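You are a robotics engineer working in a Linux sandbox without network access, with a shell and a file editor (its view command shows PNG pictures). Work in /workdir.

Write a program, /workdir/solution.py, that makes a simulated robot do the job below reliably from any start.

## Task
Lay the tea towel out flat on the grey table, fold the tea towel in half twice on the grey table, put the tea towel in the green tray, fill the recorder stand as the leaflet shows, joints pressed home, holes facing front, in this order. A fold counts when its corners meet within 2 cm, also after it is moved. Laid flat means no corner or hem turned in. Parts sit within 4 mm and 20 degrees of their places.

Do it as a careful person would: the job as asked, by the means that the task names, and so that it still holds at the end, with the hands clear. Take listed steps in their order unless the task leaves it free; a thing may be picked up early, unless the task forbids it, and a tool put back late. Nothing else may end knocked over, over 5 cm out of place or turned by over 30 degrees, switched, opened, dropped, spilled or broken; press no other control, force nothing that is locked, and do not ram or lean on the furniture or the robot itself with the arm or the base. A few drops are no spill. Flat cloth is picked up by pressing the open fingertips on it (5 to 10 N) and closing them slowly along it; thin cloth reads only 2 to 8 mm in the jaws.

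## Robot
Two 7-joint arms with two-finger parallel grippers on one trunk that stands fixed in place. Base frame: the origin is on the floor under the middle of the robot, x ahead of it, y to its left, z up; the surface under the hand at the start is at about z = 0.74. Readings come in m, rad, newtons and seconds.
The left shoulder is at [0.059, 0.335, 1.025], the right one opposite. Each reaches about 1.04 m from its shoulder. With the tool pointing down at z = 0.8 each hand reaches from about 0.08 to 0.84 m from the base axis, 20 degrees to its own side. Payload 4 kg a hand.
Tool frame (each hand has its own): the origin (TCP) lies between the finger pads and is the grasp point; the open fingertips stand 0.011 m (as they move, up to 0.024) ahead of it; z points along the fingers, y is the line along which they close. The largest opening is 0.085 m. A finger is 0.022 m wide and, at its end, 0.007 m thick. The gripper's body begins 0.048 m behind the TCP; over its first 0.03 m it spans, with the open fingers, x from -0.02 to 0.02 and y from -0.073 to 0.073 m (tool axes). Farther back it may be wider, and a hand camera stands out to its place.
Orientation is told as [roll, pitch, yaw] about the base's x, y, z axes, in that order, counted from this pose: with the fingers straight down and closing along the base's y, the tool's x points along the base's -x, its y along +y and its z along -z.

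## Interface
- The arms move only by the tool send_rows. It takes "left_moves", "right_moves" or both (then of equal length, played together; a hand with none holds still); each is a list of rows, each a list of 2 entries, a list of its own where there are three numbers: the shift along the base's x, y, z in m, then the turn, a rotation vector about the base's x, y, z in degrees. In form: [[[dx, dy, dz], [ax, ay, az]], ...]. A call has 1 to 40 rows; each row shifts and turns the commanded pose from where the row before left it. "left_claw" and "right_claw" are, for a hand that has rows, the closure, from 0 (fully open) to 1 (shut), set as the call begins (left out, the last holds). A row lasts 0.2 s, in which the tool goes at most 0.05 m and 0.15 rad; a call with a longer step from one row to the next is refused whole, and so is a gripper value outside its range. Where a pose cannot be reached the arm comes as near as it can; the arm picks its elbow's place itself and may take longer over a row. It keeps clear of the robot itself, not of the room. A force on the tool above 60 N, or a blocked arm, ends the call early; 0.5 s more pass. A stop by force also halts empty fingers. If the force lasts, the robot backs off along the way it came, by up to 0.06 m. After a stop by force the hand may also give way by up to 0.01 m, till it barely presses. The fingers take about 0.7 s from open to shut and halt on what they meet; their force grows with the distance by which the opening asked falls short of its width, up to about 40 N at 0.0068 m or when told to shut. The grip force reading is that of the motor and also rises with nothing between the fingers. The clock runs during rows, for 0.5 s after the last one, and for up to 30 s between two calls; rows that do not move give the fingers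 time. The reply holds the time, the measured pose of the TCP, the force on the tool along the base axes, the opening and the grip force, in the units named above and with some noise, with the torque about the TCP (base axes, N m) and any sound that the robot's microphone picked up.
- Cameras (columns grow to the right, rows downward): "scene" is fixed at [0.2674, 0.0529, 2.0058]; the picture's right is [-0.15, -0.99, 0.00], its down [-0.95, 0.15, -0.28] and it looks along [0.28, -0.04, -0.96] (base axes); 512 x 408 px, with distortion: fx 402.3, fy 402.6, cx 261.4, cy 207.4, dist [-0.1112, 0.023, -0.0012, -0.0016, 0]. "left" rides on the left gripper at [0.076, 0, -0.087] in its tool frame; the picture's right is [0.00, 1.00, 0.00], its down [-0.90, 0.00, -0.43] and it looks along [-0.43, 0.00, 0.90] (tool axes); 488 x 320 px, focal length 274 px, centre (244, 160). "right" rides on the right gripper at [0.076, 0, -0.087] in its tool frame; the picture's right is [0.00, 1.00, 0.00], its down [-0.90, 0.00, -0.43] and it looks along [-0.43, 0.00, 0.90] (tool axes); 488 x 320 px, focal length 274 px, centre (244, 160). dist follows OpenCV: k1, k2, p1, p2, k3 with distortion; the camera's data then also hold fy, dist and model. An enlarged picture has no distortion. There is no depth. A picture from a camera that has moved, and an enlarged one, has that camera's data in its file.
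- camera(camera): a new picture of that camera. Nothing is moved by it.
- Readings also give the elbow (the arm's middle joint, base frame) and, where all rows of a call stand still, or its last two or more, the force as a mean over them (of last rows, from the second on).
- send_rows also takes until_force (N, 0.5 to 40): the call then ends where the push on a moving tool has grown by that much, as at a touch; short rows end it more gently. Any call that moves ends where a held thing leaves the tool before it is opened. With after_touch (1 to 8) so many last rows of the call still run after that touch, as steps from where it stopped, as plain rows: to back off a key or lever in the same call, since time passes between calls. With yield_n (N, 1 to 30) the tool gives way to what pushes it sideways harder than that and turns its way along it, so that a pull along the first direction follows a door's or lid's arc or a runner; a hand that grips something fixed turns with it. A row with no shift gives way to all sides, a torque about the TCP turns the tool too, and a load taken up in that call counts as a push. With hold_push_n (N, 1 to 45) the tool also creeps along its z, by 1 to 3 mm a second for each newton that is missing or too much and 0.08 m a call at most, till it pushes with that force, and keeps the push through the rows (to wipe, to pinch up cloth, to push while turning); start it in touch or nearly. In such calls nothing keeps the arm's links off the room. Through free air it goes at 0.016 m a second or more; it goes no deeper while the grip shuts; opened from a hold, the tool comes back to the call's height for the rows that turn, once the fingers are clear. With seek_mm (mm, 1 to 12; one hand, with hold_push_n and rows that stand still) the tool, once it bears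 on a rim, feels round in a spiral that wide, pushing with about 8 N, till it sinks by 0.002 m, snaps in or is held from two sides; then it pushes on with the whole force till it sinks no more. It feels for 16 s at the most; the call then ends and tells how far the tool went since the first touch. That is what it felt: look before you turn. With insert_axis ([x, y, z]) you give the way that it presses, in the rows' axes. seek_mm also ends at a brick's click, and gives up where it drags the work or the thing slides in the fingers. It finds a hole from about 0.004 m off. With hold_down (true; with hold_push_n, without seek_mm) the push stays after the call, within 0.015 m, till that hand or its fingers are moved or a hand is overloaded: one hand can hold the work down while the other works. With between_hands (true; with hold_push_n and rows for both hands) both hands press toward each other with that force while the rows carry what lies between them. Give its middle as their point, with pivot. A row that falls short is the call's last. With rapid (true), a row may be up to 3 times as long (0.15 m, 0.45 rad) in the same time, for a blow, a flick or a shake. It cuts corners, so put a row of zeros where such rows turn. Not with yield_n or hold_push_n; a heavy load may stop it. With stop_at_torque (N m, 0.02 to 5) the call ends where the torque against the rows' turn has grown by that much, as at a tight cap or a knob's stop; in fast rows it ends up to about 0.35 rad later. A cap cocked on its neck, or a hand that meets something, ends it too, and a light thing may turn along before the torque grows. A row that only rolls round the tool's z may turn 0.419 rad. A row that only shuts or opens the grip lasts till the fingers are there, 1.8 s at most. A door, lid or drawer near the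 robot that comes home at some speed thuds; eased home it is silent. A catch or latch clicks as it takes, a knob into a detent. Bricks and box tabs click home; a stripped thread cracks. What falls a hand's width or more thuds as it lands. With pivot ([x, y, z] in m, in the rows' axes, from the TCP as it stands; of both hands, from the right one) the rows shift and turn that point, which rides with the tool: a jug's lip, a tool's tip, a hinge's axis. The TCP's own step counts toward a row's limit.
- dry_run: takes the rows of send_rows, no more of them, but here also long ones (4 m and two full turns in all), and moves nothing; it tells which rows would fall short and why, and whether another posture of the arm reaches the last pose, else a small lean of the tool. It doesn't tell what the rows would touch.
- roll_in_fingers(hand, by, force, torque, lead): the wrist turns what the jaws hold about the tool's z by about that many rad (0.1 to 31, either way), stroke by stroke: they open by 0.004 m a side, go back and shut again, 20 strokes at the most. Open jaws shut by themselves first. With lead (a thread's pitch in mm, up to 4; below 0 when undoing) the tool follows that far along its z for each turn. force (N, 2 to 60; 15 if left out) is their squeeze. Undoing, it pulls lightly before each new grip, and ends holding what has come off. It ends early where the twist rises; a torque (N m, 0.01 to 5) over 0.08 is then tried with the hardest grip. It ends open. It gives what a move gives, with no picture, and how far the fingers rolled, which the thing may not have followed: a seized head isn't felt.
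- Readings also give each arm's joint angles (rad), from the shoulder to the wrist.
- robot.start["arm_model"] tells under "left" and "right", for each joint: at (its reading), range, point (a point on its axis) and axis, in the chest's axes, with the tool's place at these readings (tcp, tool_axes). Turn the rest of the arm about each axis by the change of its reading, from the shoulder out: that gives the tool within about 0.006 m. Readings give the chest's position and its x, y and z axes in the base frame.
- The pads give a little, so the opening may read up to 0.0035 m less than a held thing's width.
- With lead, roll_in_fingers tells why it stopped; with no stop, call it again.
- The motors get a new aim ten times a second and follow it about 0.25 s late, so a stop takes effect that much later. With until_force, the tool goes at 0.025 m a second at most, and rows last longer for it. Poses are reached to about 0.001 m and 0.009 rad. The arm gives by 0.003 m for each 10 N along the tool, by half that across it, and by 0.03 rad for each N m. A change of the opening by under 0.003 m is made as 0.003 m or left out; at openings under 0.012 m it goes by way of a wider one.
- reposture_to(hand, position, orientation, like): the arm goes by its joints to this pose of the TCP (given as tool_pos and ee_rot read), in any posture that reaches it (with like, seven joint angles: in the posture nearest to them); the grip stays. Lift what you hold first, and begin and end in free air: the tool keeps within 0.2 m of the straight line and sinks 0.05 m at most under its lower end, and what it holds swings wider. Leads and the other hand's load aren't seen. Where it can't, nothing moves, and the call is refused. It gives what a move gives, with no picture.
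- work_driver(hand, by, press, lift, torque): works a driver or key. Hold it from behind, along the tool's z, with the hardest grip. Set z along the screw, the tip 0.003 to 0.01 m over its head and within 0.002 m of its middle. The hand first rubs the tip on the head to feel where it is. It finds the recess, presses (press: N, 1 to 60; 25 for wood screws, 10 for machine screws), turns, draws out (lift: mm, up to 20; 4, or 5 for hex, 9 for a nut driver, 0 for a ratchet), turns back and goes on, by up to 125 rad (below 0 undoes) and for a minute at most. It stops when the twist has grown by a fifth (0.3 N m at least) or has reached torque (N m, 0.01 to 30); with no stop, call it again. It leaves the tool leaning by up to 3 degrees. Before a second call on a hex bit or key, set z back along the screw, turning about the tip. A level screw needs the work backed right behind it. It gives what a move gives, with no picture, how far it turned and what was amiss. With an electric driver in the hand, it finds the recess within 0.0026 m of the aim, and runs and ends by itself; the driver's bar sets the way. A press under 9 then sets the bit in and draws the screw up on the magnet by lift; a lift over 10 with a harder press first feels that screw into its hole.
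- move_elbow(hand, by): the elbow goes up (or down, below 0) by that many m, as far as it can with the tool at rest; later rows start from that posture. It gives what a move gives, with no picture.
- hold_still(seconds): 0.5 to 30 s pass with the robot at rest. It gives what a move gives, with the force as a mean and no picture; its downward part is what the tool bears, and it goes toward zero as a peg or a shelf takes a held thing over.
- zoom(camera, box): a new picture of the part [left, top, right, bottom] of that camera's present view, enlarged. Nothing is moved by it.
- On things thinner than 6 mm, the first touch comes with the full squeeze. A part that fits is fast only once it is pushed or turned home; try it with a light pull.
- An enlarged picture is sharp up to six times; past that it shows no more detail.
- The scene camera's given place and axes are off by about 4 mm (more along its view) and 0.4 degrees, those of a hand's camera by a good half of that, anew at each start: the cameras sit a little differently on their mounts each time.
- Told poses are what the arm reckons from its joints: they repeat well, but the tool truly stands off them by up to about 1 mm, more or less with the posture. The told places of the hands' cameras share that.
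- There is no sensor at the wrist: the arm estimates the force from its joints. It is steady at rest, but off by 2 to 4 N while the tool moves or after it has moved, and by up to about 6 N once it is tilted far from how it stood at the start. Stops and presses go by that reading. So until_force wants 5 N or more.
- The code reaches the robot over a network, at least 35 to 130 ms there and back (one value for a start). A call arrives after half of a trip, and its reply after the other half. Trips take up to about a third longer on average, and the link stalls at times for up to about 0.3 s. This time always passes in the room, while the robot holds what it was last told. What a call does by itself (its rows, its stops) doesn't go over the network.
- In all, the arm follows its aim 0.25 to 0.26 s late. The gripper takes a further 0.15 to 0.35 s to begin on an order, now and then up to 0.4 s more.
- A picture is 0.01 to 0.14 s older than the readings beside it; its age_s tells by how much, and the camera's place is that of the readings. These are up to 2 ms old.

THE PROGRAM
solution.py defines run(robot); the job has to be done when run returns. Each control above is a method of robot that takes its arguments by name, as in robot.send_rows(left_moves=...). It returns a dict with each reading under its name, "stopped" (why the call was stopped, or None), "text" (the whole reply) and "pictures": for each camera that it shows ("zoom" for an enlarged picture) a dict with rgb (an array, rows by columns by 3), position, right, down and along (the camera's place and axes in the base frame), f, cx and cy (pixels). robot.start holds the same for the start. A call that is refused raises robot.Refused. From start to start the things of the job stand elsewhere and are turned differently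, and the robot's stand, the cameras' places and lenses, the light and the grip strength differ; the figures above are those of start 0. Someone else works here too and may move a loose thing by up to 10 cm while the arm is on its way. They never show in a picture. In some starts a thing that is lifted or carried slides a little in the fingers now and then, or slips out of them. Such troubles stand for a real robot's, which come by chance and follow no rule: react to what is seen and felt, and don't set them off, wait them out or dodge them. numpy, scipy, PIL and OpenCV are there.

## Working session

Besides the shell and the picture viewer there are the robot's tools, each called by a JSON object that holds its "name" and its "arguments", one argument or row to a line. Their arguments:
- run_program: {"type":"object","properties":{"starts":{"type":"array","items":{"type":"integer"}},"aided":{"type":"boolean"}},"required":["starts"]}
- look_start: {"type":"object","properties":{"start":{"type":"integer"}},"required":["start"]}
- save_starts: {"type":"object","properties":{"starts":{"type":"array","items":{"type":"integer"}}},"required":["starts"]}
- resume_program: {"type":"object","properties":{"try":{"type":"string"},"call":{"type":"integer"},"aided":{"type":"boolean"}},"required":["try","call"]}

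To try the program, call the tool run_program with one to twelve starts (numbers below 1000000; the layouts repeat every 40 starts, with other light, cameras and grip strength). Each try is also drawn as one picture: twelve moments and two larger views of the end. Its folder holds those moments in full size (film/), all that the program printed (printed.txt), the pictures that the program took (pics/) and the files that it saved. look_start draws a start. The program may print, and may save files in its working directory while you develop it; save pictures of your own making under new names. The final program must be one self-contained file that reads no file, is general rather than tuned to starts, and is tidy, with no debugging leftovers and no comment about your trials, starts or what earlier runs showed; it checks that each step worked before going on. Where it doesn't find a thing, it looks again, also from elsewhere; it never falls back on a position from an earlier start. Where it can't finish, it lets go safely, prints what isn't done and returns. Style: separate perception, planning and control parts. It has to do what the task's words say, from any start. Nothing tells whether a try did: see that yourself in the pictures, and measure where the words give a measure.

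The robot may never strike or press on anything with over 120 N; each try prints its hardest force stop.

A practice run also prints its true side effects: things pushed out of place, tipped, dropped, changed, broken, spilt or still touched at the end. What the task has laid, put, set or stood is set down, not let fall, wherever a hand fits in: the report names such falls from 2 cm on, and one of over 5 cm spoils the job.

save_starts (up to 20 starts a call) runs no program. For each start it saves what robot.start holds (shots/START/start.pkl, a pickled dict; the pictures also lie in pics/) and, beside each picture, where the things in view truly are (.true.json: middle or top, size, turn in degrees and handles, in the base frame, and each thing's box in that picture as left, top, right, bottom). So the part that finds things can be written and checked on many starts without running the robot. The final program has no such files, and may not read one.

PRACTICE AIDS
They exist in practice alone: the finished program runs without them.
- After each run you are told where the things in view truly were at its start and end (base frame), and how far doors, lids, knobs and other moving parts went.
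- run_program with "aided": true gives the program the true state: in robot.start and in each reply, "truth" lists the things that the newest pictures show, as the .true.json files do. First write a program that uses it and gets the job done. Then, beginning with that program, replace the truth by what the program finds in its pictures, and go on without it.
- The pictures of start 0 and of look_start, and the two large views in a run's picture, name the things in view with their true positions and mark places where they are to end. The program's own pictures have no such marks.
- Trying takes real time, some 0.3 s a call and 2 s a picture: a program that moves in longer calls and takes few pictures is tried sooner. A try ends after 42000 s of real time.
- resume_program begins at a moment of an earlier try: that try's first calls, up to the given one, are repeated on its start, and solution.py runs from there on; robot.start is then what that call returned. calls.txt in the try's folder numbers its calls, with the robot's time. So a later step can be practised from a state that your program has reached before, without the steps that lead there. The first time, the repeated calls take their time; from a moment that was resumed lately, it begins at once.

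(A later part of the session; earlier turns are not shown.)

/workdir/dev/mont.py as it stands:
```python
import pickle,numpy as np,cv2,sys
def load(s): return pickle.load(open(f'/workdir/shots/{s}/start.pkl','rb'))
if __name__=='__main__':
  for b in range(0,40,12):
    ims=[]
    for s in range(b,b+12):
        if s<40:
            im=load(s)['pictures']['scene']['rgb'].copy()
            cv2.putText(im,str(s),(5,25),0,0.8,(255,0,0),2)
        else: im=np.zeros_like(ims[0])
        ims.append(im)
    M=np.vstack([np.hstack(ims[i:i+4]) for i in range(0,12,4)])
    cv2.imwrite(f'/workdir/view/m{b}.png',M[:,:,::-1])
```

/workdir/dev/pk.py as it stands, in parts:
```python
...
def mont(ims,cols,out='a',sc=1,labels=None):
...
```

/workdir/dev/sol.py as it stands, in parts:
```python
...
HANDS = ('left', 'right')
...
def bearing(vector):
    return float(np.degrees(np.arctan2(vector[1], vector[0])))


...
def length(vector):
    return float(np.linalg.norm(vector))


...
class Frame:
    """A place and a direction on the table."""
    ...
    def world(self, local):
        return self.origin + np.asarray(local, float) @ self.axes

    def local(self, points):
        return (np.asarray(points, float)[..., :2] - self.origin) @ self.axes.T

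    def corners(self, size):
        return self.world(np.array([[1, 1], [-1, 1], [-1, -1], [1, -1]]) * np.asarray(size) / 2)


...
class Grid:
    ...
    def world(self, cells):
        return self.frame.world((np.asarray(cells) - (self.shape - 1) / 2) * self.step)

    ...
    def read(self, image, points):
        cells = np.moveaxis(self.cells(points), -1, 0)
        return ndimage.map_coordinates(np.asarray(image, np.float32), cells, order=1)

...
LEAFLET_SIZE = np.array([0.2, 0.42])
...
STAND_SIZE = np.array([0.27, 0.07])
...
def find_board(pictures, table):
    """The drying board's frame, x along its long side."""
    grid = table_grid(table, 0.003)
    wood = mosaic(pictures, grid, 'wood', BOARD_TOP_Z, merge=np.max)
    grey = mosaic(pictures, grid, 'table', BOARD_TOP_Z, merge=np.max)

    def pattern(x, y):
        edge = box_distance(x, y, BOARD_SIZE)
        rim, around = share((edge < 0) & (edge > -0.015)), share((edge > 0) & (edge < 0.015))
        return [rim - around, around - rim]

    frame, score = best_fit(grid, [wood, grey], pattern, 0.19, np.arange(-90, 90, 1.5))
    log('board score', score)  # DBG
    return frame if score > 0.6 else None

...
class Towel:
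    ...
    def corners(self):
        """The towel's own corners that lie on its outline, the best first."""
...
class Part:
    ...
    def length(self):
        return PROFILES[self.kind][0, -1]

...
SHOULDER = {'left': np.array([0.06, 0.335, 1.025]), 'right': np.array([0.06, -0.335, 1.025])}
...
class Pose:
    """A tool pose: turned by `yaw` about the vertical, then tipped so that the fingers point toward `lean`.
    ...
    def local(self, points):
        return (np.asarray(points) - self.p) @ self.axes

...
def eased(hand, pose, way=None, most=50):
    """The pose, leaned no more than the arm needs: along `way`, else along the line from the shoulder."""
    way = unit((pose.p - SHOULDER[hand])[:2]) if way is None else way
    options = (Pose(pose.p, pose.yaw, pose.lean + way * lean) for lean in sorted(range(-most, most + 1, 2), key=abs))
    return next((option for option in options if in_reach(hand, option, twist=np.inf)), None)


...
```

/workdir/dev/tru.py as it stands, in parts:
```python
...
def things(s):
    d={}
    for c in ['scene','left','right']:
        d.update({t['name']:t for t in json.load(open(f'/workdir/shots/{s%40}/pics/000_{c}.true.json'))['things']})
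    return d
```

```bash
cd /workdir && cat dev/tow.py dev/x1.py dev/build.py dev/ed.py dev/pk.py dev/heaps.py dev/t3.py
```

```text
from ctl import *
H=('left','right')
def corner_pose(h,c,inward,inset=0.018,z=0.768,near=180):
    p=np.array(c[:2])+inset*heading(inward); yaw=near+wrap(inward-90-near,90)
    return side_lean(h,Pose([*p,z],yaw))
def side_lean(h,q):
    way=heading(q.yaw); way=way*np.sign(way@(q.p-SHOULDER[h])[:2])
    return leaned(h,q,way)
def pinch(a,qs,open_m=0.04,push=7):
    cl=1-open_m/0.0853
    a.move({h:[leaned(h,q.but(z=0.84)),q] for h,q in qs.items()},claw=cl,step=0.04); a.show('over',qs)
    a.grip(qs,cl,3,hold_push_n=push); a.show('push',qs)
    a.grip(qs,(1+cl)/2,1,hold_push_n=push)
    a.grip(qs,1.0,2,hold_push_n=push); a.show('shut',qs)
def zipw(ways): return {h:[q[h] for q in ways] for h in ways[0]}
def look(a,robot,x=0.6,y=0.0,z=1.12):
    a.move({h:leaned(h,a.pose(h).but(z=max(0.86,a.pose(h).p[2]))) for h in H})
    a.move({'left':Pose([x,y+0.12,z],180,(25,0)),'right':Pose([x,y-0.12,z],180,(25,0))},claw=0)
    return tw(robot.camera(camera='left'))
from cam import proj
def zoom_at(robot,h,pic,P,half):
    uv=proj(pic,P)[0]; r=pic['f']*half/((np.array(P)-pic['position'])@pic['along'])
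    return robot.zoom(camera=h,box=[int(max(0,uv[0]-r*1.52)),int(max(0,uv[1]-r)),int(min(488,uv[0]+r*1.52)),int(min(320,uv[1]+r))])['pictures']['zoom']
def corners(a,robot,C):
    pic=robot.camera(camera='left')['pictures']['left']
    for c in C: zoom_at(robot,'left',pic,c,0.04)
def wipe(a,h,c,inward,z,back=0.045,out=0.02):
    q=corner_pose(h,c,inward,back,z); e=corner_pose(h,c,inward,-out,z)
    a.move({h:[leaned(h,q.but(z=0.82)),q]},claw=1.0); a.show('w0',[h])
    a.move({h:e},step=0.008); a.show('w1',[h])
    a.move({h:leaned(h,e.but(z=0.82))})
def pinch2(a,qs,opens,push=7):
    def grip(f,n):
        k={}
        for h in qs: k[h+'_moves']=[STILL]*n; k[h+'_claw']=1-f*opens[h]/0.0853
        a.now=a.robot.send_rows(**k,hold_push_n=push)
    a.move({h:[leaned(h,q.but(z=0.84)),q] for h,q in qs.items()},claw=1-max(opens.values())/0.0853,step=0.04)
    grip(1,3); a.show('push',qs); grip(.5,1); grip(0,2); a.show('shut',qs)
def unpinch(a,h,inward,opening,push=5):
    a.grip([h],1.0,3,hold_push_n=push); a.show('down',[h])
    for k in (1,2):
        a.move({h:a.pose(h).but(by=[*(-heading(inward)*opening/4),0])},claw=1-k/2*opening/0.0853,step=0.005,hold_push_n=push)
    a.show('spread',[h])
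def both(x,y,w,z,yaw): return {h:leaned(h,Pose([x,y+s*w,z],yaw[h])) for h,s in (('left',1),('right',-1))}
def pair(mid,across,w,z,yaw): return {h:leaned(h,Pose([*(np.array(mid[:2])+s*w*np.array(across)),z],yaw[h])) for h,s in (('left',1),('right',-1))}
def fold_mid(a,robot,P,d,half,end,opening=.04,tag=''):
    """P: grip points by hand, d: lay direction (deg), end: where the crease middle is to end"""
    qs={h:side_lean(h,Pose([*P[h][:2],0.769],YAW[h])) for h in H}
    pinch2(a,qs,{h:opening for h in H}); robot.camera(camera='left'); robot.camera(camera='right')
    v=(a.pose('left').p-a.pose('right').p)[:2]; w=np.linalg.norm(v)/2; v=unit(v); mid=(a.pose('left').p+a.pose('right').p)[:2]/2
    D=heading(d); yaw={h:qs[h].yaw for h in H}; top=0.764+half; s0=np.array(end)-D*(half+0.03)
    a.move(zipw([pair(mid,v,w,top+0.02,yaw),pair(s0,v,w,top+0.02,yaw)]),step=0.03,rest=2); a.show('up'); tw(robot.camera(camera='scene'))
    a.move(zipw([pair(s0,v,w,top-0.02,yaw),pair(s0+D*.04,v,w,top-0.045,yaw),pair(end-D*0.02,v,w,0.785,yaw),pair(end,v,w,0.772,yaw)]),step=0.02); a.show('laid')
    tw(robot.camera(camera='scene'))
    a.grip(H,0.6); a.move({h:leaned(h,a.pose(h).but(by=[*(D*.012),0.06])) for h in H},step=0.02)
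YAW={}


def run(robot):
    try:
        arms=Arms(robot); scene,pics=survey(arms)
        tw=Towel(pics,scene.table.world([-.05,0]),.755,.002)
        job=RecorderJob(arms,scene); job.travel('right',REST['right'])
        g=eased('left',Pose(at_height(tw.centre,.77),180)); job.travel('left',g.at_z(.88),opening=.07); arms.move({'left':g},until_force=8); arms.stay(['left'],opening=0)
        t=eased('left',Pose(at_height(scene.tray.origin,.8),180))
        arms.go({'left':eased('left',g.at_z(1.05))},{'left':eased('left',t.at_z(1.05))},{'left':t.at_z(.83)},step=.03); arms.stay(['left'],opening=WIDEST)
        job.travel('left',REST['left'])
        log('RESULT',job.run())
    except Exception:
        import traceback; log(traceback.format_exc())
    finally: pickle.dump(KEEP,open('views.pkl','wb'))
import glob,sys
t=''.join(open(f).read() for f in sorted(glob.glob('/workdir/src/*.py')))
open('/workdir/dev/sol.py','w').write(t)
if 'final' in sys.argv: t=''.join(l for l in t.splitlines(True) if not l.rstrip().endswith('# DBG'))
if 'final' in sys.argv or 'dev' in sys.argv:
    if 'dev' in sys.argv and len(sys.argv)>2: t+=open(sys.argv[2]).read()
    open('/workdir/solution.py','w').write(t.rstrip()+'\n')
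def sub(f,a,b,n=1):
    import glob
    f=glob.glob('/workdir/src/'+f+'*')[0]; t=open(f).read(); assert t.count(a)>=1 and (n==0 or t.count(a)==n),(f,t.count(a),a[:60]); open(f,'w').write(t.replace(a,b))
def between(f,a,b,new):
    import glob
    f=glob.glob('/workdir/src/'+f+'*')[0]; t=open(f).read(); i=t.index(a); j=t.index(b,i+1) if b else len(t); open(f,'w').write(t[:i]+new+t[j:])
import pickle,sys,cv2,numpy as np
def mont(ims,cols,out='a',sc=1,labels=None):
    ims=[np.ascontiguousarray(i) for i in ims]
    if sc!=1: ims=[cv2.resize(i,None,fx=sc,fy=sc,interpolation=cv2.INTER_AREA if sc<1 else cv2.INTER_CUBIC) for i in ims]
    H=max(i.shape[0] for i in ims);W=max(i.shape[1] for i in ims); rows=(len(ims)+cols-1)//cols
    M=np.zeros((rows*H,min(cols,len(ims))*W,3),np.uint8)
    for k,i in enumerate(ims):
        i=i.copy()
        if labels is not None: cv2.putText(i,str(labels[k]),(3,14),0,0.5,(255,255,0),1)
        M[k//cols*H:k//cols*H+i.shape[0],k%cols*W:k%cols*W+i.shape[1]]=i
    cv2.imwrite(f'/workdir/view/{out}.png',M[:,:,::-1]); print(M.shape)
def views(run): return pickle.load(open(f'/workdir/runs/{run}/views.pkl','rb'))
import sys; sys.path.insert(0,'/workdir/dev')
from mont import load; from tru import things; from cam import *
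ims=[]
for s in range(40):
    S=load(s); t=things(s).get('tea towel'); C=np.array(t['own_corners']); cen=np.array(t['centre'])
    best=None
    for c in ('left','right'):
        p=S['pictures'][c]; uv=proj(p,C); m=min(uv[:,0].min(),488-uv[:,0].max(),uv[:,1].min(),230-uv[:,1].max())
        if best is None or m>best[0]: best=(m,p)
    if best[0]<0: continue
    p=best[1]; im=topview(p,p['rgb'],cen,0.17,0.001,0.75).copy()
    for k,c in enumerate(C):
        q=np.array(p['position']); c2=q+(c-q)*(0.75-q[2])/(c[2]-q[2])
        u,v=int(170-(c2[1]-cen[1])*1000),int(170-(c2[0]-cen[0])*1000)
        cv2.circle(im,(u,v),3,(255,0,0),-1); cv2.putText(im,f'{k}:{int((c[2]-.74)*1000)}',(u+4,v),0,0.45,(0,0,255),1)
    cv2.putText(im,str(s),(4,20),0,0.7,(255,0,0),2); ims.append(im)
print(len(ims)); ims=ims[:15]
while len(ims)%5: ims.append(ims[0]*0)
cv2.imwrite('/workdir/view/a.png',np.vstack([np.hstack(ims[i:i+5]) for i in range(0,len(ims),5)])[:,:,::-1])
import sys; sys.path.insert(0,'/workdir/dev')
from sol import *
import sol; sol.log=lambda *a: print('   ',*a,end='')
from tru import things
def draw(tw,pic,cs,T=None):
    im=pic.sample(pic.rgb,at_height(tw.grid.points,CLOTH_Z))[0].clip(0,255).astype('u1')[::-1,::-1].copy()
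    px=lambda p:tuple(int(v) for v in (tw.grid.shape-1-tw.grid.cells(p))[::-1])
    for c in cs:
        col=(255,0,0) if c.hand=='left' else (0,0,255)
        cv2.line(im,px(c.tip),px(c.tip+.04*heading(c.long_hem)),col,1); cv2.circle(im,px(c.tip),3,col,-1); cv2.putText(im,f'{c.sharp:.2f}/{c.free:.2f}',px(c.tip+[.005,.03]),0,.45,col,1)
    for c in (T or []): cv2.circle(im,px(np.array(c[:2])),2,(0,255,0),-1)
    return im
if __name__=='__main__':
  ims=[]
  for s in (13,20,25,36,39,11):
    S,T=pickle.load(open(f'/workdir/runs/023_start{s}/views.pkl','rb'))
    g={h:table_grey([Picture(p) for p in S if p['hand']==h and p['tag']=='survey']) for h in HANDS}
    V=[Picture(p,np.zeros(6),g[p['hand']]) for p in S]; t=time.time()
    tb=find_table(V[:4]); tr=find_tray(V[:4],tb); lf=find_leaflet(V[:4],tb); st=find_stand(V[:4],tb); print(round(time.time()-t,1))
    for f,n in ((tb,'grey table'),(tr,'green tray'),(lf,'leaflet'),(st,'recorder stand')):
        x=T[n]; print('   ',n,f and (np.round((f.origin-x.get('centre',x.get('top'))[:2])*1000).tolist(),round(wrap(f.angle-x['yaw']-90),1)),end='')
    print()
    tw=Towel([V[4]],T['tea towel']['centre'][:2]); ims.append(draw(tw,V[4],tw.corners(),T['tea towel']['own_corners'])[140:500,170:470])
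  cv2.imwrite('/workdir/view/a.png',np.hstack(ims)[:,:,::-1])
```

```bash
cd /workdir && python dev/heaps.py && cat src/90_recorder.py | head -120
```

```text
5

PECKS = [np.zeros(2)] + [reach * heading(angle) for reach, count in ((0.0015, 6), (0.003, 12))
                         for angle in np.arange(count) * 360 / count]
BELOW = {'middle': 'foot', 'head': 'middle'}
FIRST_PUSH = {'rod': 6, 'foot': 40, 'middle': 16, 'head': 16}
SEEN = 0.3


class RecorderJob(Worker):
    """Fills the stand with the right hand, in the leaflet's order; the left hand only looks on."""

    def __init__(self, arms, scene):
        super().__init__(arms, scene)
        self.hold = None

    @property
    def pose(self):
        return self.arms.pose('right')

    @property
    def held(self):
        part, pose = self.hold
        return carried(part, pose, self.pose)

    def run(self):
        """Returns what is left undone."""
        self.survey_board()
        undone = {}
        for key in LEAFLET_ORDER:
            try:
                if self.hold:
                    raise Trouble('the hand is not free')
                if (BELOW.get(key[0]), key[1]) in undone:
                    raise Trouble('the joint below it is missing')
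                self.fit(key)
            except Trouble as trouble:
                undone[key] = f'the {key[1]} {key[0]} is not in the stand ({trouble})'
        return list(undone.values())

    def views_round(self, place, distance):
        pictures = (self.look('right', at_height(place, TABLE_Z + 0.06), yaw, 30, distance) for yaw in (325, 250, 110, 35))
        return [picture for picture in pictures if picture]

    def survey_board(self):
        """Finds the board anew, and all loose parts on and about it."""
        pictures = self.views_round(self.scene.board.origin, 0.38)
        self.arms.tune('right', pictures)
        pictures = [self.arms.tuned('right', picture.data) for picture in pictures]
        self.scene.board = find_board(pictures, self.scene.table) or self.scene.board
        grid = Grid(self.scene.board, (0.56, 0.44), 0.003)
        self.scene.loose = {key: part for key, part in self.scene.loose.items()
                            if box_distance(*grid.frame.local(part.middle), (0.4, 0.3)) > 0}
        for key in sorted(LEAFLET_ORDER, key=lambda key: -PROFILES[key[0]][0, -1]):
            if key not in self.scene.fitted and key not in self.scene.loose:
                self.note(key, self.scene.search(pictures, key, grid))

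    def note(self, key, part):
        self.scene.loose.pop(key, None)
        if part:
            self.scene.loose[key] = part

    def seek(self, key):
        """Looks for a part that is not where it was last seen: about the board, then all over the table."""
        self.survey_board()
        for place in (self.scene.stand.origin, self.scene.table.world([-0.08, 0.12])):
            if key not in self.scene.loose:
                self.note(key, self.scene.search(self.views_round(place, 0.42), key, Grid(Frame(place, 0), (0.6, 0.7), 0.003)))
        if key not in self.scene.loose:
            raise Trouble('it was not found')

    def look_on(self, *view):
        """The left hand's picture, in a list that is empty if there is no place to look from."""
        picture = None
        with contextlib.suppress(Trouble):
            picture = self.look('left', *view)
        self.travel('left', REST['left'])
        return [picture] if picture else []

    def from_aside(self, part):
        return self.look_on(part.middle, self.scene.stand.angle + 280, 55, 0.36, part.length + 0.05)

    def find_stand_again(self):
        pictures = self.look_on(at_height(self.scene.stand.origin, STAND_TOP_Z), 280, 40, 0.5) + [self.arms.picture('right')]
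        self.scene.stand = find_stand(pictures, self.scene.table) or self.scene.stand

    def fit(self, key):
        """Brings one part onto its seat, by way of new grips if it lies or faces the wrong way."""
        last = Trouble('no grip on it suits its seat')
        for _ in range(7):
            try:
                log('FIT', key)  # DBG
                part = self.inspect(key)
                transfer = plan_next_move(self.scene, part, self.pose.yaw)
                if transfer is None:
                    part = self.inspect(self.neighbour(part))
                    transfer = plan_next_move(self.scene, part, self.pose.yaw, to_seat=False)
                log('plan', transfer)  # DBG
                if transfer is None:
                    raise Trouble('there is no room to take it')
                self.take(part, transfer)
                if transfer.seats:
                    return self.seat(transfer)
                self.set_down(transfer)
            except Trouble as trouble:
                log('TROUBLE', trouble)  # DBG
                last = trouble
                self.recover()
        raise last

    def neighbour(self, part):
        """The loose part that most hems this one in."""
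        apart = {key: part.distance(other.base[None])[0] for key, other in self.scene.loose.items() if other is not part}
        if min(apart.values(), default=1) > 0.15:
            raise Trouble('there is no room to take it')
        return min(apart, key=apart.get)

    def recover(self):
        """Backs off and sets down what the hand still holds."""
        raised = eased('right', self.pose.shifted(0.06 * UP), most=10)
        if raised and raised.p[2] < 1.15:
```

View /workdir/view/a.png

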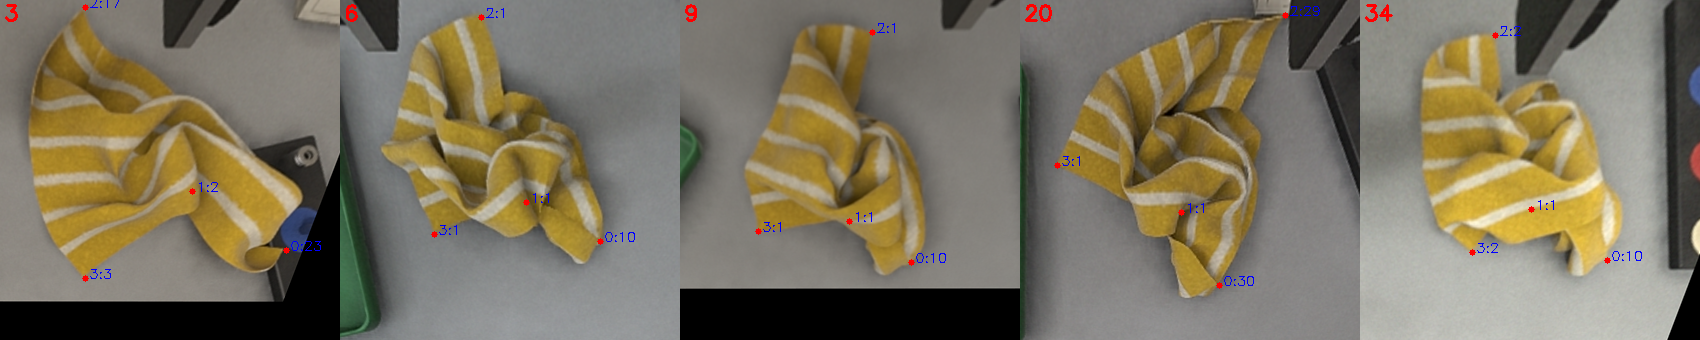

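View /workdir/start0/pics/000_scene.png

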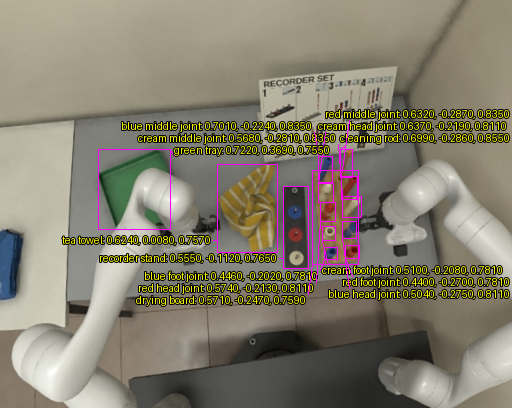

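```bash
cd /workdir && cat dev/tru.py && cat > dev/lay.py <<'E'
import sys; sys.path.insert(0,'/workdir/dev')
from sol import *
from tru import things
from pk import mont
ims=[]
for s in range(40):
    T=things(s); im=np.full((170,260,3),255,np.uint8)
    px=lambda p:np.round(np.stack([130-np.asarray(p)[...,1]*170,195-np.asarray(p)[...,0]*170],-1)).astype(int)
    for n,col in (('grey table',(150,150,150)),('green tray',(0,160,0)),('leaflet',(0,0,255)),('recorder stand',(0,0,0)),('drying board',(150,90,0))):
        t=T.get(n)
        if not t: continue
        c=t.get('centre',t.get('top')); cv2.polylines(im,[px(Frame(np.array(c[:2]),t['yaw']).corners(t['size'][:2]))],True,col,1)
    t=T.get('tea towel')
    if t:
        for k,c in enumerate(t['own_corners']): cv2.circle(im,tuple(px(c).tolist()),2,[(200,200,0),(255,150,255),(0,0,255),(255,0,0)][k],-1)
    for h in HANDS: cv2.circle(im,tuple(px(SHOULDER[h]).tolist()),int(.71*170),(255,200,200),1)
    cv2.putText(im,str(s),(2,12),0,.4,(0,0,0)); ims.append(im)
mont(ims,7)
print(things(0)['tea towel']); print(things(0)['green tray'])
E
python dev/build.py; python dev/lay.py
```

```text
import json,numpy as np
def things(s):
    d={}
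    for c in ['scene','left','right']:
        d.update({t['name']:t for t in json.load(open(f'/workdir/shots/{s%40}/pics/000_{c}.true.json'))['things']})
    return d
(1020, 1820, 3)
{'name': 'tea towel', 'centre': [0.624, 0.008, 0.757], 'corners': [[0.776, -0.079, 0.746], [0.684, 0.125, 0.749], [0.493, 0.041, 0.741], [0.499, -0.025, 0.747]], 'top_z': 0.795, 'own_corners': [[0.493, 0.041, 0.741], [0.591, 0.01, 0.741], [0.776, -0.079, 0.746], [0.651, 0.113, 0.741]], 'lies_open': 0.32, 'box': [389, 114, 488, 252]}
{'name': 'green tray', 'centre': [0.722, 0.369, 0.755], 'size': [0.225, 0.28, 0.03], 'yaw': -75.0, 'tilt': 0, 'foot_top_z': [0.74, 0.77]}
```

View /workdir/view/a.png

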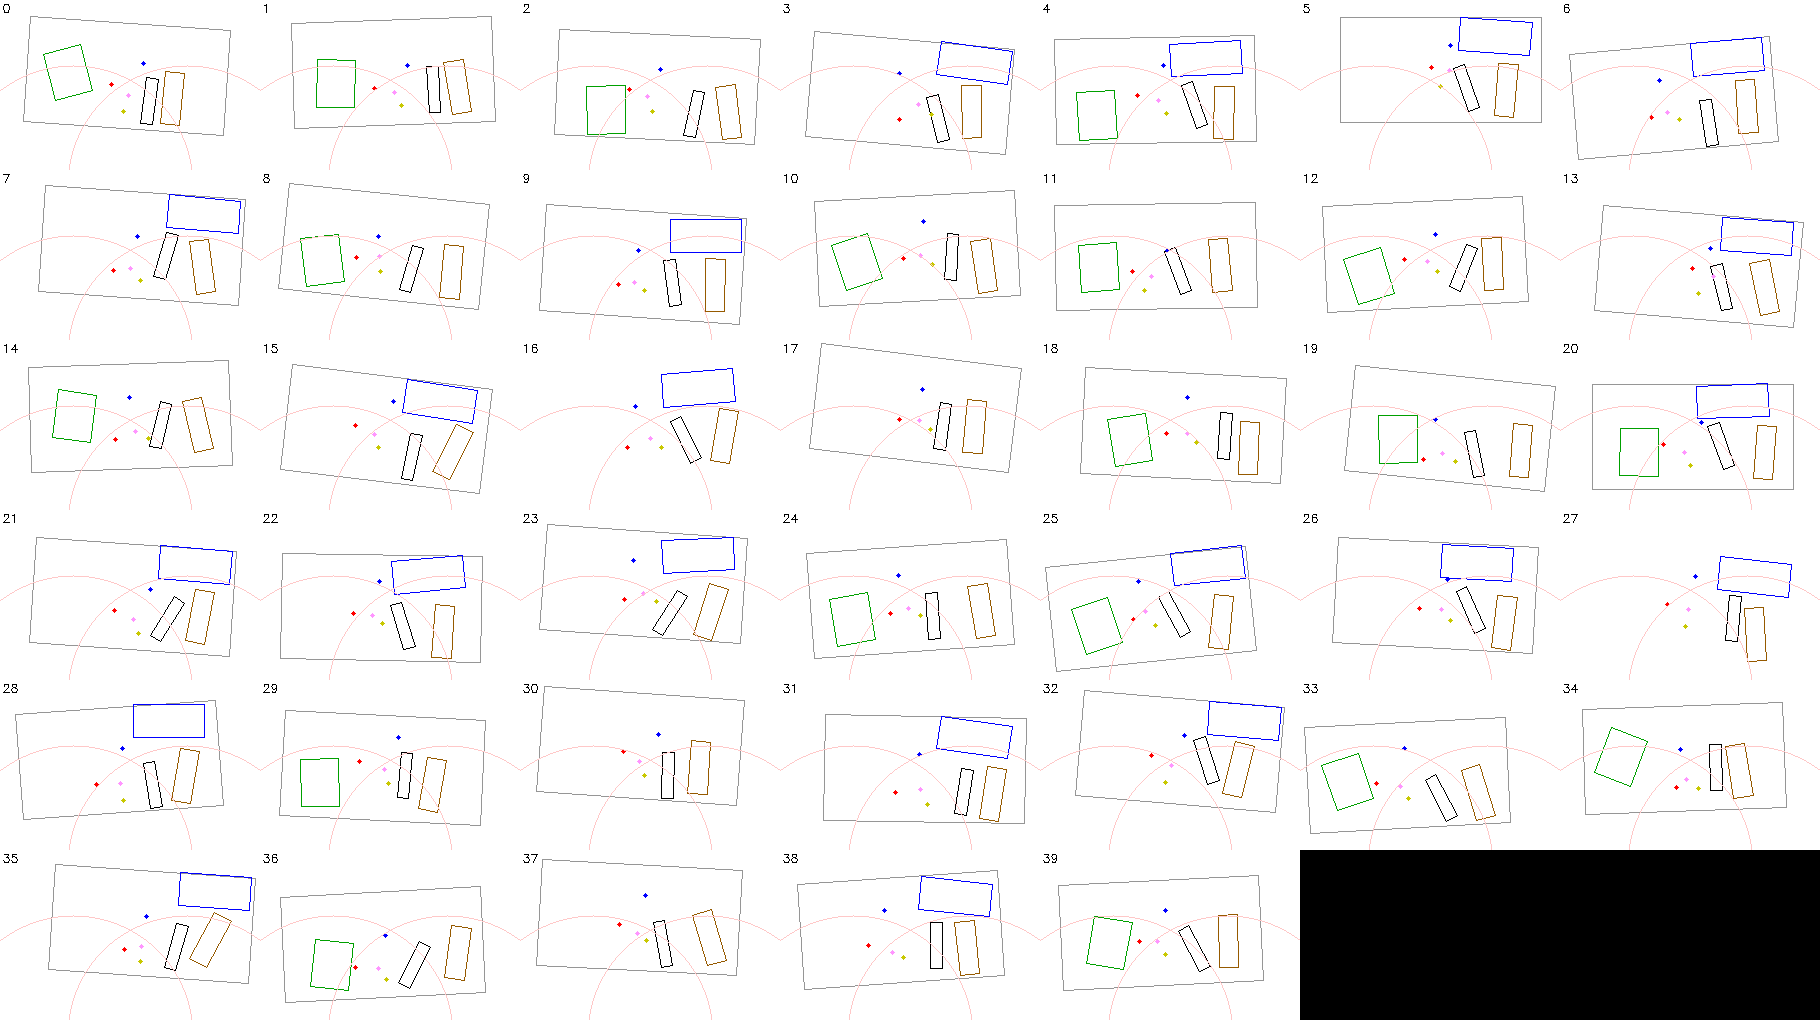

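```bash
cd /workdir && cat > dev/lay2.py <<'E'
import sys; sys.path.insert(0,'/workdir/dev')
from sol import *
from tru import things
def fr(t,d=90): return Frame(np.array(t.get('centre',t.get('top'))[:2]),t['yaw']+d)
for s in range(40):
    T=things(s)
    if 'grey table' not in T: continue
    tb=fr(T['grey table']); st=fr(T['recorder stand'])
    ys=tb.local(st.corners(STAND_SIZE))[:,1].max(); yl=tb.local(fr(T['leaflet']).corners(LEAFLET_SIZE))[:,1].max() if 'leaflet' in T else -1
    y=max(ys+.04,yl+.05)+.15
    P=tb.world([-.32+.02+.4-.024,y-.126]); F=tb.world([-.32,y])
    C=np.array(T['tea towel']['own_corners'])
    tr=fr(T['green tray']) if 'green tray' in T else None
    print(s,f'stand {ys:.2f} leaf {yl:.2f} lane {y:.2f} front {F.round(2)} reach {length(P-SHOULDER["right"][:2]):.2f} c2 {length(C[2,:2]-SHOULDER["right"][:2]):.2f} hem {length(C[2]-C[3]):.2f}@{bearing(C[3]-C[2]):.0f}', f'z {(C[:,2]*1000-740).astype(int)}', tr and f'tray {tb.local(tr.origin).round(2)} {tr.angle-tb.angle:.0f}')
E
python dev/lay2.py
```

```text
0 stand -0.10 leaf -1.00 lane 0.09 front [0.39 0.13] reach 0.78 c2 0.76 hem 0.23@123 z [1 1 6 1] tray [-0.    0.35] 19
1 stand -0.20 leaf -1.00 lane -0.01 front [ 0.4  -0.04] reach 0.77 c2 0.74 hem 0.24@124 z [32  1 18  1] tray [-0.06  0.34] -3
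2 stand -0.17 leaf -1.00 lane 0.02 front [ 0.32 -0.  ] reach 0.67 c2 0.74 hem 0.22@124 z [11  1 21  2] tray [-0.15  0.29] 4
3 stand -0.10 leaf -0.15 lane 0.09 front [0.29 0.12] reach 0.68 c2 0.77 hem 0.27@-179 z [23  2 17  3] None
4 stand -0.15 leaf -0.09 lane 0.11 front [0.3  0.19] reach 0.76 c2 0.80 hem 0.24@139 z [13  1 16  1] tray [-0.14  0.35] 2
5 stand -0.07 leaf -0.10 lane 0.12 front [0.42 0.06] reach 0.80 c2 0.85 hem 0.17@139 z [25  2  8  1] None
6 stand -0.15 leaf -0.12 lane 0.08 front [0.25 0.15] reach 0.71 c2 0.81 hem 0.23@168 z [10  1  1  1] None
7 stand -0.08 leaf -0.14 lane 0.11 front [0.39 0.06] reach 0.76 c2 0.76 hem 0.24@145 z [14  1  1  1] None
8 stand -0.11 leaf -1.00 lane 0.08 front [0.39 0.15] reach 0.78 c2 0.81 hem 0.18@133 z [ 1  1 22  1] tray [-0.12  0.35] 13
9 stand -0.12 leaf -0.14 lane 0.07 front [0.28 0.14] reach 0.68 c2 0.74 hem 0.24@150 z [10  1  1  1] None
10 stand -0.15 leaf -1.00 lane 0.04 front [ 0.37 -0.02] reach 0.74 c2 0.83 hem 0.25@151 z [13  1  5  1] tray [-0.06  0.36] 16
11 stand -0.05 leaf -1.00 lane 0.14 front [0.32 0.22] reach 0.79 c2 0.71 hem 0.24@122 z [ 1  1 32  2] tray [-0.06  0.34] 3
12 stand -0.13 leaf -1.00 lane 0.06 front [0.33 0.07] reach 0.74 c2 0.77 hem 0.24@129 z [10  1 13  1] tray [-0.11  0.34] 15
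13 stand -0.07 leaf -0.11 lane 0.12 front [0.27 0.1 ] reach 0.66 c2 0.66 hem 0.16@138 z [1 2 1 1] None
14 stand -0.11 leaf -1.00 lane 0.08 front [0.38 0.07] reach 0.77 c2 0.82 hem 0.26@162 z [ 9  1 25  4] tray [0.01 0.33] -10
15 stand -0.12 leaf -0.08 lane 0.12 front [0.32 0.18] reach 0.73 c2 0.79 hem 0.26@122 z [19  1  1  1] None
17 stand -0.14 leaf -1.00 lane 0.05 front [0.44 0.06] reach 0.79 c2 0.84 hem 0.22@142 z [10  1 23  1] None
18 stand -0.21 leaf -1.00 lane -0.02 front [ 0.33 -0.08] reach 0.66 c2 0.79 hem 0.25@150 z [14  1 16  2] tray [-0.1   0.31] 12
19 stand -0.09 leaf -1.00 lane 0.10 front [0.32 0.02] reach 0.67 c2 0.69 hem 0.25@164 z [10  1 18  1] tray [-0.1   0.29] 7
20 stand -0.09 leaf -0.02 lane 0.18 front [0.26 0.16] reach 0.70 c2 0.66 hem 0.26@121 z [30  1 29  1] tray [-0.09  0.32] -1
21 stand -0.12 leaf -0.14 lane 0.07 front [0.33 0.08] reach 0.70 c2 0.66 hem 0.25@120 z [13  1  1  1] None
22 stand -0.05 leaf -0.05 lane 0.15 front [0.26 0.2 ] reach 0.72 c2 0.78 hem 0.24@142 z [10  1 24  2] None
23 stand -0.07 leaf -0.09 lane 0.12 front [0.4  0.18] reach 0.81 c2 0.91 hem 0.24@167 z [38  1  1  1] None
24 stand -0.09 leaf -1.00 lane 0.10 front [0.3  0.08] reach 0.72 c2 0.81 hem 0.23@168 z [23  1  2  1] tray [-0.1   0.35] 6
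25 stand -0.05 leaf -0.15 lane 0.14 front [0.23 0.22] reach 0.75 c2 0.85 hem 0.22@172 z [1 1 1 1] tray [-0.07  0.33] 12
26 stand -0.12 leaf -0.02 lane 0.18 front [0.34 0.16] reach 0.75 c2 0.72 hem 0.24@137 z [10  1 12  1] None
28 stand -0.14 leaf -0.09 lane 0.11 front [0.35 0.15] reach 0.79 c2 0.79 hem 0.26@145 z [ 1  1 21  1] None
29 stand -0.09 leaf -1.00 lane 0.10 front [0.32 0.16] reach 0.73 c2 0.80 hem 0.27@121 z [41  1 16  2] tray [-0.11  0.36] 4
30 stand -0.13 leaf -1.00 lane 0.06 front [0.44 0.14] reach 0.83 c2 0.82 hem 0.23@116 z [14  1  5  1] None
31 stand -0.18 leaf -0.07 lane 0.13 front [0.31 0.05] reach 0.69 c2 0.71 hem 0.26@147 z [37  1  1  1] None
32 stand -0.08 leaf -0.15 lane 0.11 front [0.42 0.09] reach 0.79 c2 0.80 hem 0.23@120 z [1 1 3 1] None
33 stand -0.10 leaf -1.00 lane 0.09 front [0.27 0.21] reach 0.75 c2 0.85 hem 0.27@142 z [38  1 18  1] tray [-0.02  0.36] 16
34 stand -0.15 leaf -1.00 lane 0.04 front [0.37 0.07] reach 0.76 c2 0.79 hem 0.22@174 z [10  1  2  2] tray [0.02 0.37] -23
35 stand -0.09 leaf -0.15 lane 0.10 front [ 0.4 -0. ] reach 0.75 c2 0.74 hem 0.24@146 z [1 1 1 1] None
36 stand -0.08 leaf -1.00 lane 0.11 front [0.27 0.14] reach 0.71 c2 0.69 hem 0.26@137 z [15  1 21  1] tray [-0.11  0.31] -9
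37 stand -0.08 leaf -1.00 lane 0.11 front [0.44 0.19] reach 0.85 c2 0.90 hem 0.23@137 z [16  1  1  2] None
38 stand -0.16 leaf -0.11 lane 0.09 front [0.35 0.12] reach 0.78 c2 0.88 hem 0.23@155 z [14  1 27  1] None
39 stand -0.10 leaf -1.00 lane 0.09 front [0.34 0.13] reach 0.77 c2 0.82 hem 0.24@140 z [7 1 1 1] tray [-0.04  0.31] -13
```

```bash
cd /workdir && cat > dev/r1.py <<'E'
import sys; sys.path.insert(0,'/workdir/dev')
from sol import *
from tru import things
names=set()
for s in range(40): names|=set(things(s))
print(sorted(n for n in names if 'joint' not in n))
for hand,y in (('left',.33),('left',.2),('left',.05),('right',-.18),('right',0),('right',.1)):
    print(hand,y)
    for z in (1.18,1.1,1.0,.9,.8):
        print('  ',z,' '.join((lambda p:'  --' if p is None else f'{length(p.lean)*np.sign(p.lean[0]):4.0f}')(eased(hand,Pose([x,y,z]),most=80)) for x in (.2,.23,.26,.3,.35,.4,.5,.6,.7,.75,.8,.85,.9,.95)))
E
python dev/r1.py
```

```text
['cleaning rod', 'drying board', 'green tray', 'grey table', 'leaflet', 'recorder stand', 'tea towel', 'towel tray']
left 0.33
   1.18    0    0    0    0    0    0    0    4   18   26   34   40   48   58
   1.1    0    0    0    0    0    0    0    0    8   18   26   34   42   50
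   1.0    0    0    0    0    0    0    0    0    0    8   16   26   34   44
   0.9  -26  -18  -10   -2    0    0    0    0    0    2   10   20   30   38
   0.8  -34  -26  -20  -12   -2    0    0    0    0    0    8   16   26   36
left 0.2
   1.18    0    0    0    0    0    0    0    6   20   28   36   42   50   60
   1.1    0    0    0    0    0    0    0    0   12   20   28   36   44   52
   1.0    0    0    0    0    0    0    0    0    2   10   18   28   36   46
   0.9  -12   -8   -2    0    0    0    0    0    0    4   14   22   32   40
   0.8  -22  -16  -12   -6    0    0    0    0    0    0   10   18   28   38
left 0.05
   1.18    0    0    0    0    0    0    2   14   28   34   42   48   58   66
   1.1    0    0    0    0    0    0    0    4   18   26   34   42   50   60
   1.0    0    0    0    0    0    0    0    0   10   18   26   34   42   52
   0.9    0    0    0    0    0    0    0    0    4   12   20   30   38   48
   0.8    0    0    0    0    0    0    0    0    0    8   18   26   36   48
right -0.18
   1.18    0    0    0    0    0    0    0    6   22   28   36   44   52   60
   1.1    0    0    0    0    0    0    0    0   12   20   28   36   44   54
   1.0    0    0    0    0    0    0    0    0    2   12   20   28   36   46
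   0.9   -8   -4    0    0    0    0    0    0    0    4   14   22   32   42
   0.8  -18  -14  -10   -4    0    0    0    0    0    2   10   20   30   40
right 0
   1.18   -8    0    0    0    0    0    6   18   30   38   44   52   60   70
   1.1   -8    0    0    0    0    0    0    8   22   30   36   44   54   64
   1.0   -8    0    0    0    0    0    0    0   14   22   30   38   46   56
   0.9   -8    0    0    0    0    0    0    0    8   16   24   32   42   52
   0.8   -8    0    0    0    0    0    0    0    4   12   20   30   40   52
right 0.1
   1.18   --    0    0    0    2    6   14   26   38   44   52   60   70   --
   1.1   --    0    0    0    0    0    6   18   30   38   44   52   62   --
   1.0   --    0    0    0    0    0    0    8   22   30   38   46   56   68
   0.9   --    0    0    0    0    0    0    2   16   24   32   42   52   --
   0.8   --    0    0    0    0    0    0    0   14   22   30   40   50   --
```

```bash
cd /workdir && python - <<'E'
import sys; sys.path.insert(0,'/workdir/dev')
from tru import things
for s in range(40):
    T=things(s)
    if 'towel tray' in T: print(s,T['towel tray'],T.get('grey table',{}).get('top'))
E
ls runs | tr '\n' ' '; python dev/t3.py >/dev/null
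```

```text
1 {'name': 'towel tray', 'top': [0.657, 0.32, 0.744], 'size': [0.219, 0.274], 'yaw': -91.0} [0.724, -0.016, 0.74]
2 {'name': 'towel tray', 'top': [0.503, 0.26, 0.744], 'size': [0.219, 0.274], 'yaw': -89.0} [0.638, -0.04, 0.74]
3 {'name': 'towel tray', 'top': [0.585, 0.389, 0.744], 'size': [0.219, 0.274], 'yaw': -86.0} [0.604, 0.003, 0.74]
5 {'name': 'towel tray', 'top': [0.678, 0.249, 0.744], 'size': [0.219, 0.274], 'yaw': -85.0} [0.739, -0.061, 0.74]
6 {'name': 'towel tray', 'top': [0.471, 0.419, 0.744], 'size': [0.219, 0.274], 'yaw': -78.0} [0.574, 0.098, 0.74]
7 {'name': 'towel tray', 'top': [0.615, 0.304, 0.744], 'size': [0.219, 0.274], 'yaw': -70.0} [0.706, -0.069, 0.74]
8 {'name': 'towel tray', 'top': [0.619, 0.399, 0.744], 'size': [0.219, 0.274], 'yaw': -83.0} [0.7, 0.038, 0.74]
9 {'name': 'towel tray', 'top': [0.505, 0.41, 0.744], 'size': [0.219, 0.274], 'yaw': -123.0} [0.594, 0.045, 0.74]
10 {'name': 'towel tray', 'top': [0.61, 0.314, 0.744], 'size': [0.219, 0.274], 'yaw': -71.0} [0.688, -0.039, 0.74]
11 {'name': 'towel tray', 'top': [0.577, 0.42, 0.744], 'size': [0.219, 0.274], 'yaw': -86.0} [0.641, 0.085, 0.74]
12 {'name': 'towel tray', 'top': [0.524, 0.36, 0.744], 'size': [0.219, 0.274], 'yaw': -72.0} [0.654, 0.03, 0.74]
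13 {'name': 'towel tray', 'top': [0.511, 0.31, 0.744], 'size': [0.219, 0.274], 'yaw': -69.0} [0.581, -0.048, 0.74]
14 {'name': 'towel tray', 'top': [0.702, 0.33, 0.744], 'size': [0.219, 0.274], 'yaw': -98.0} [0.699, 0.001, 0.74]
15 {'name': 'towel tray', 'top': [0.587, 0.386, 0.744], 'size': [0.219, 0.274], 'yaw': -77.0} [0.624, 0.026, 0.74]
16 {'name': 'towel tray', 'top': [0.483, 0.375, 0.744], 'size': [0.219, 0.274], 'yaw': -95.0} None
17 {'name': 'towel tray', 'top': [0.741, 0.332, 0.744], 'size': [0.219, 0.274], 'yaw': -108.0} [0.748, -0.027, 0.74]
18 {'name': 'towel tray', 'top': [0.564, 0.236, 0.744], 'size': [0.219, 0.274], 'yaw': -81.0} [0.646, -0.074, 0.74]
19 {'name': 'towel tray', 'top': [0.565, 0.189, 0.744], 'size': [0.219, 0.274], 'yaw': -89.0} [0.631, -0.114, 0.74]
20 {'name': 'towel tray', 'top': [0.489, 0.301, 0.744], 'size': [0.219, 0.274], 'yaw': -91.0} [0.578, -0.015, 0.74]
21 {'name': 'towel tray', 'top': [0.69, 0.365, 0.744], 'size': [0.219, 0.274], 'yaw': -108.0} [0.64, -0.014, 0.74]
22 {'name': 'towel tray', 'top': [0.569, 0.385, 0.744], 'size': [0.219, 0.274], 'yaw': -81.0} [0.576, 0.053, 0.74]
23 {'name': 'towel tray', 'top': [0.661, 0.428, 0.744], 'size': [0.219, 0.274], 'yaw': -99.0} [0.713, 0.04, 0.74]
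24 {'name': 'towel tray', 'top': [0.506, 0.341, 0.744], 'size': [0.219, 0.274], 'yaw': -80.0} [0.628, 0.0, 0.74]
25 {'name': 'towel tray', 'top': [0.467, 0.432, 0.744], 'size': [0.219, 0.274], 'yaw': -72.0} [0.568, 0.114, 0.74]
26 {'name': 'towel tray', 'top': [0.622, 0.302, 0.744], 'size': [0.219, 0.274], 'yaw': -73.0} [0.648, -0.029, 0.74]
27 {'name': 'towel tray', 'top': [0.62, 0.377, 0.744], 'size': [0.219, 0.274], 'yaw': -71.0} None
28 {'name': 'towel tray', 'top': [0.616, 0.463, 0.744], 'size': [0.219, 0.274], 'yaw': -96.0} [0.677, 0.065, 0.74]
29 {'name': 'towel tray', 'top': [0.545, 0.413, 0.744], 'size': [0.219, 0.274], 'yaw': -89.0} [0.632, 0.046, 0.74]
30 {'name': 'towel tray', 'top': [0.769, 0.455, 0.744], 'size': [0.219, 0.274], 'yaw': -104.0} [0.76, 0.059, 0.74]
31 {'name': 'towel tray', 'top': [0.65, 0.269, 0.744], 'size': [0.219, 0.274], 'yaw': -68.0} [0.626, -0.085, 0.74]
32 {'name': 'towel tray', 'top': [0.714, 0.273, 0.744], 'size': [0.219, 0.274], 'yaw': -99.0} [0.73, -0.054, 0.74]
33 {'name': 'towel tray', 'top': [0.55, 0.487, 0.744], 'size': [0.219, 0.274], 'yaw': -71.0} [0.59, 0.133, 0.74]
34 {'name': 'towel tray', 'top': [0.697, 0.408, 0.744], 'size': [0.219, 0.274], 'yaw': -111.0} [0.687, 0.036, 0.74]
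35 {'name': 'towel tray', 'top': [0.702, 0.23, 0.744], 'size': [0.219, 0.274], 'yaw': -87.0} [0.716, -0.125, 0.74]
36 {'name': 'towel tray', 'top': [0.472, 0.345, 0.744], 'size': [0.219, 0.274], 'yaw': -96.0} [0.593, 0.044, 0.74]
37 {'name': 'towel tray', 'top': [0.719, 0.414, 0.744], 'size': [0.219, 0.274], 'yaw': -81.0} [0.751, 0.065, 0.74]
38 {'name': 'towel tray', 'top': [0.632, 0.442, 0.744], 'size': [0.219, 0.274], 'yaw': -84.0} [0.677, 0.056, 0.74]
39 {'name': 'towel tray', 'top': [0.603, 0.361, 0.744], 'size': [0.219, 0.274], 'yaw': -100.0} [0.662, 0.056, 0.74]
004_start1 005_start1 006_start1 007_start1 008_start1 008_start16 008_start7 009_start1 010_start1 011_start1 012_start1 013_start1 014_start1 015_start1 016_start1 017_start1 018_start1 019_start1 020_start1 021_start1 022_start1 023_start11 023_start13 023_start20 023_start25 023_start36 023_start39 024_start1 025_start1 026_start1 027_start1 028_start22 028_start27 028_start35 028_start36 028_start39 028_start5 029_start62 029_start76 029_start79 030_start51 031_start62 032_start62 033_start62 034_start62 034_start76 035_start62 035_start67 035_start76 035_start79 
```

View /workdir/view/a.png

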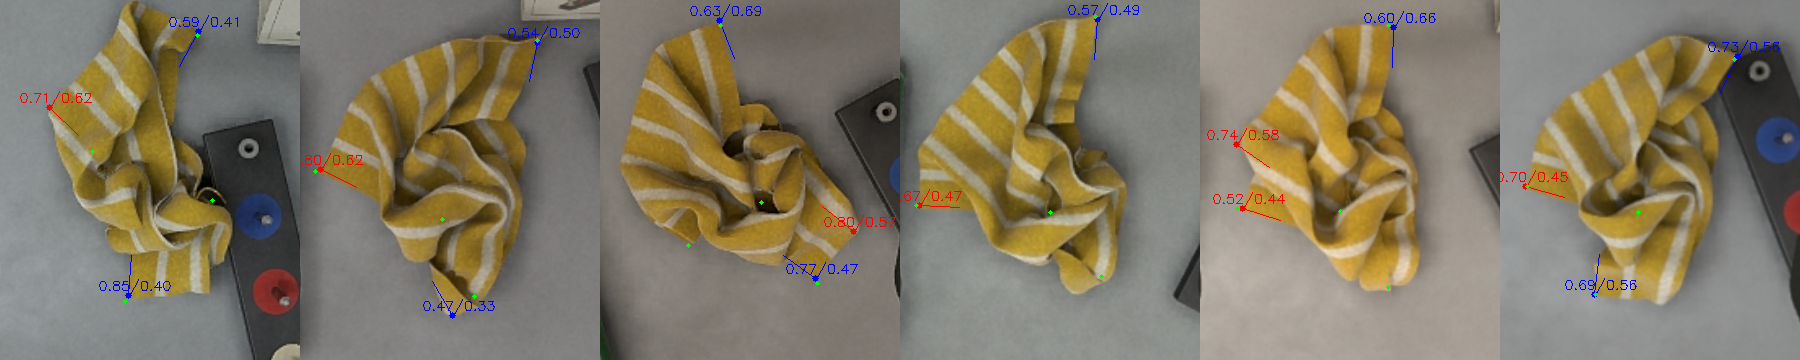

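```bash
cd /workdir && ls runs/010_start1/pics runs/013_start1/pics | tr '\n' ' '; python - <<'E'
import sys,json,glob; sys.path.insert(0,'/workdir/dev')
from sol import *
from pk import mont
f=sorted(glob.glob('/workdir/runs/010_start1/pics/*left.png'))[-1]
print(f, open(f[:-4]+'.json').read()[:900])
E
```

```text
ls: cannot access 'runs/010_start1/pics': No such file or directory
ls: cannot access 'runs/013_start1/pics': No such file or directory
Traceback (most recent call last):
  File "<stdin>", line 4, in <module>
IndexError: list index out of range
```

```bash
cd /workdir && ls runs/010_start1 runs/013_start1 runs/035_start62 | tr '\n' ' '; ls pics | wc -l; ls pics | head -5; tail -3 runs/010_start1/calls.txt; du -sh pics runs
```

```text
runs/010_start1: calls.txt film.png log.txt printed.txt solution.py  runs/013_start1: calls.txt film.png log.txt printed.txt solution.py  runs/035_start62: calls.txt film film.png log.txt pics printed.txt solution.py views.pkl 0
82 136.1 s send_rows
83 138.5 s send_rows
84 138.5 s camera
4.0K	pics
763M	runs
```

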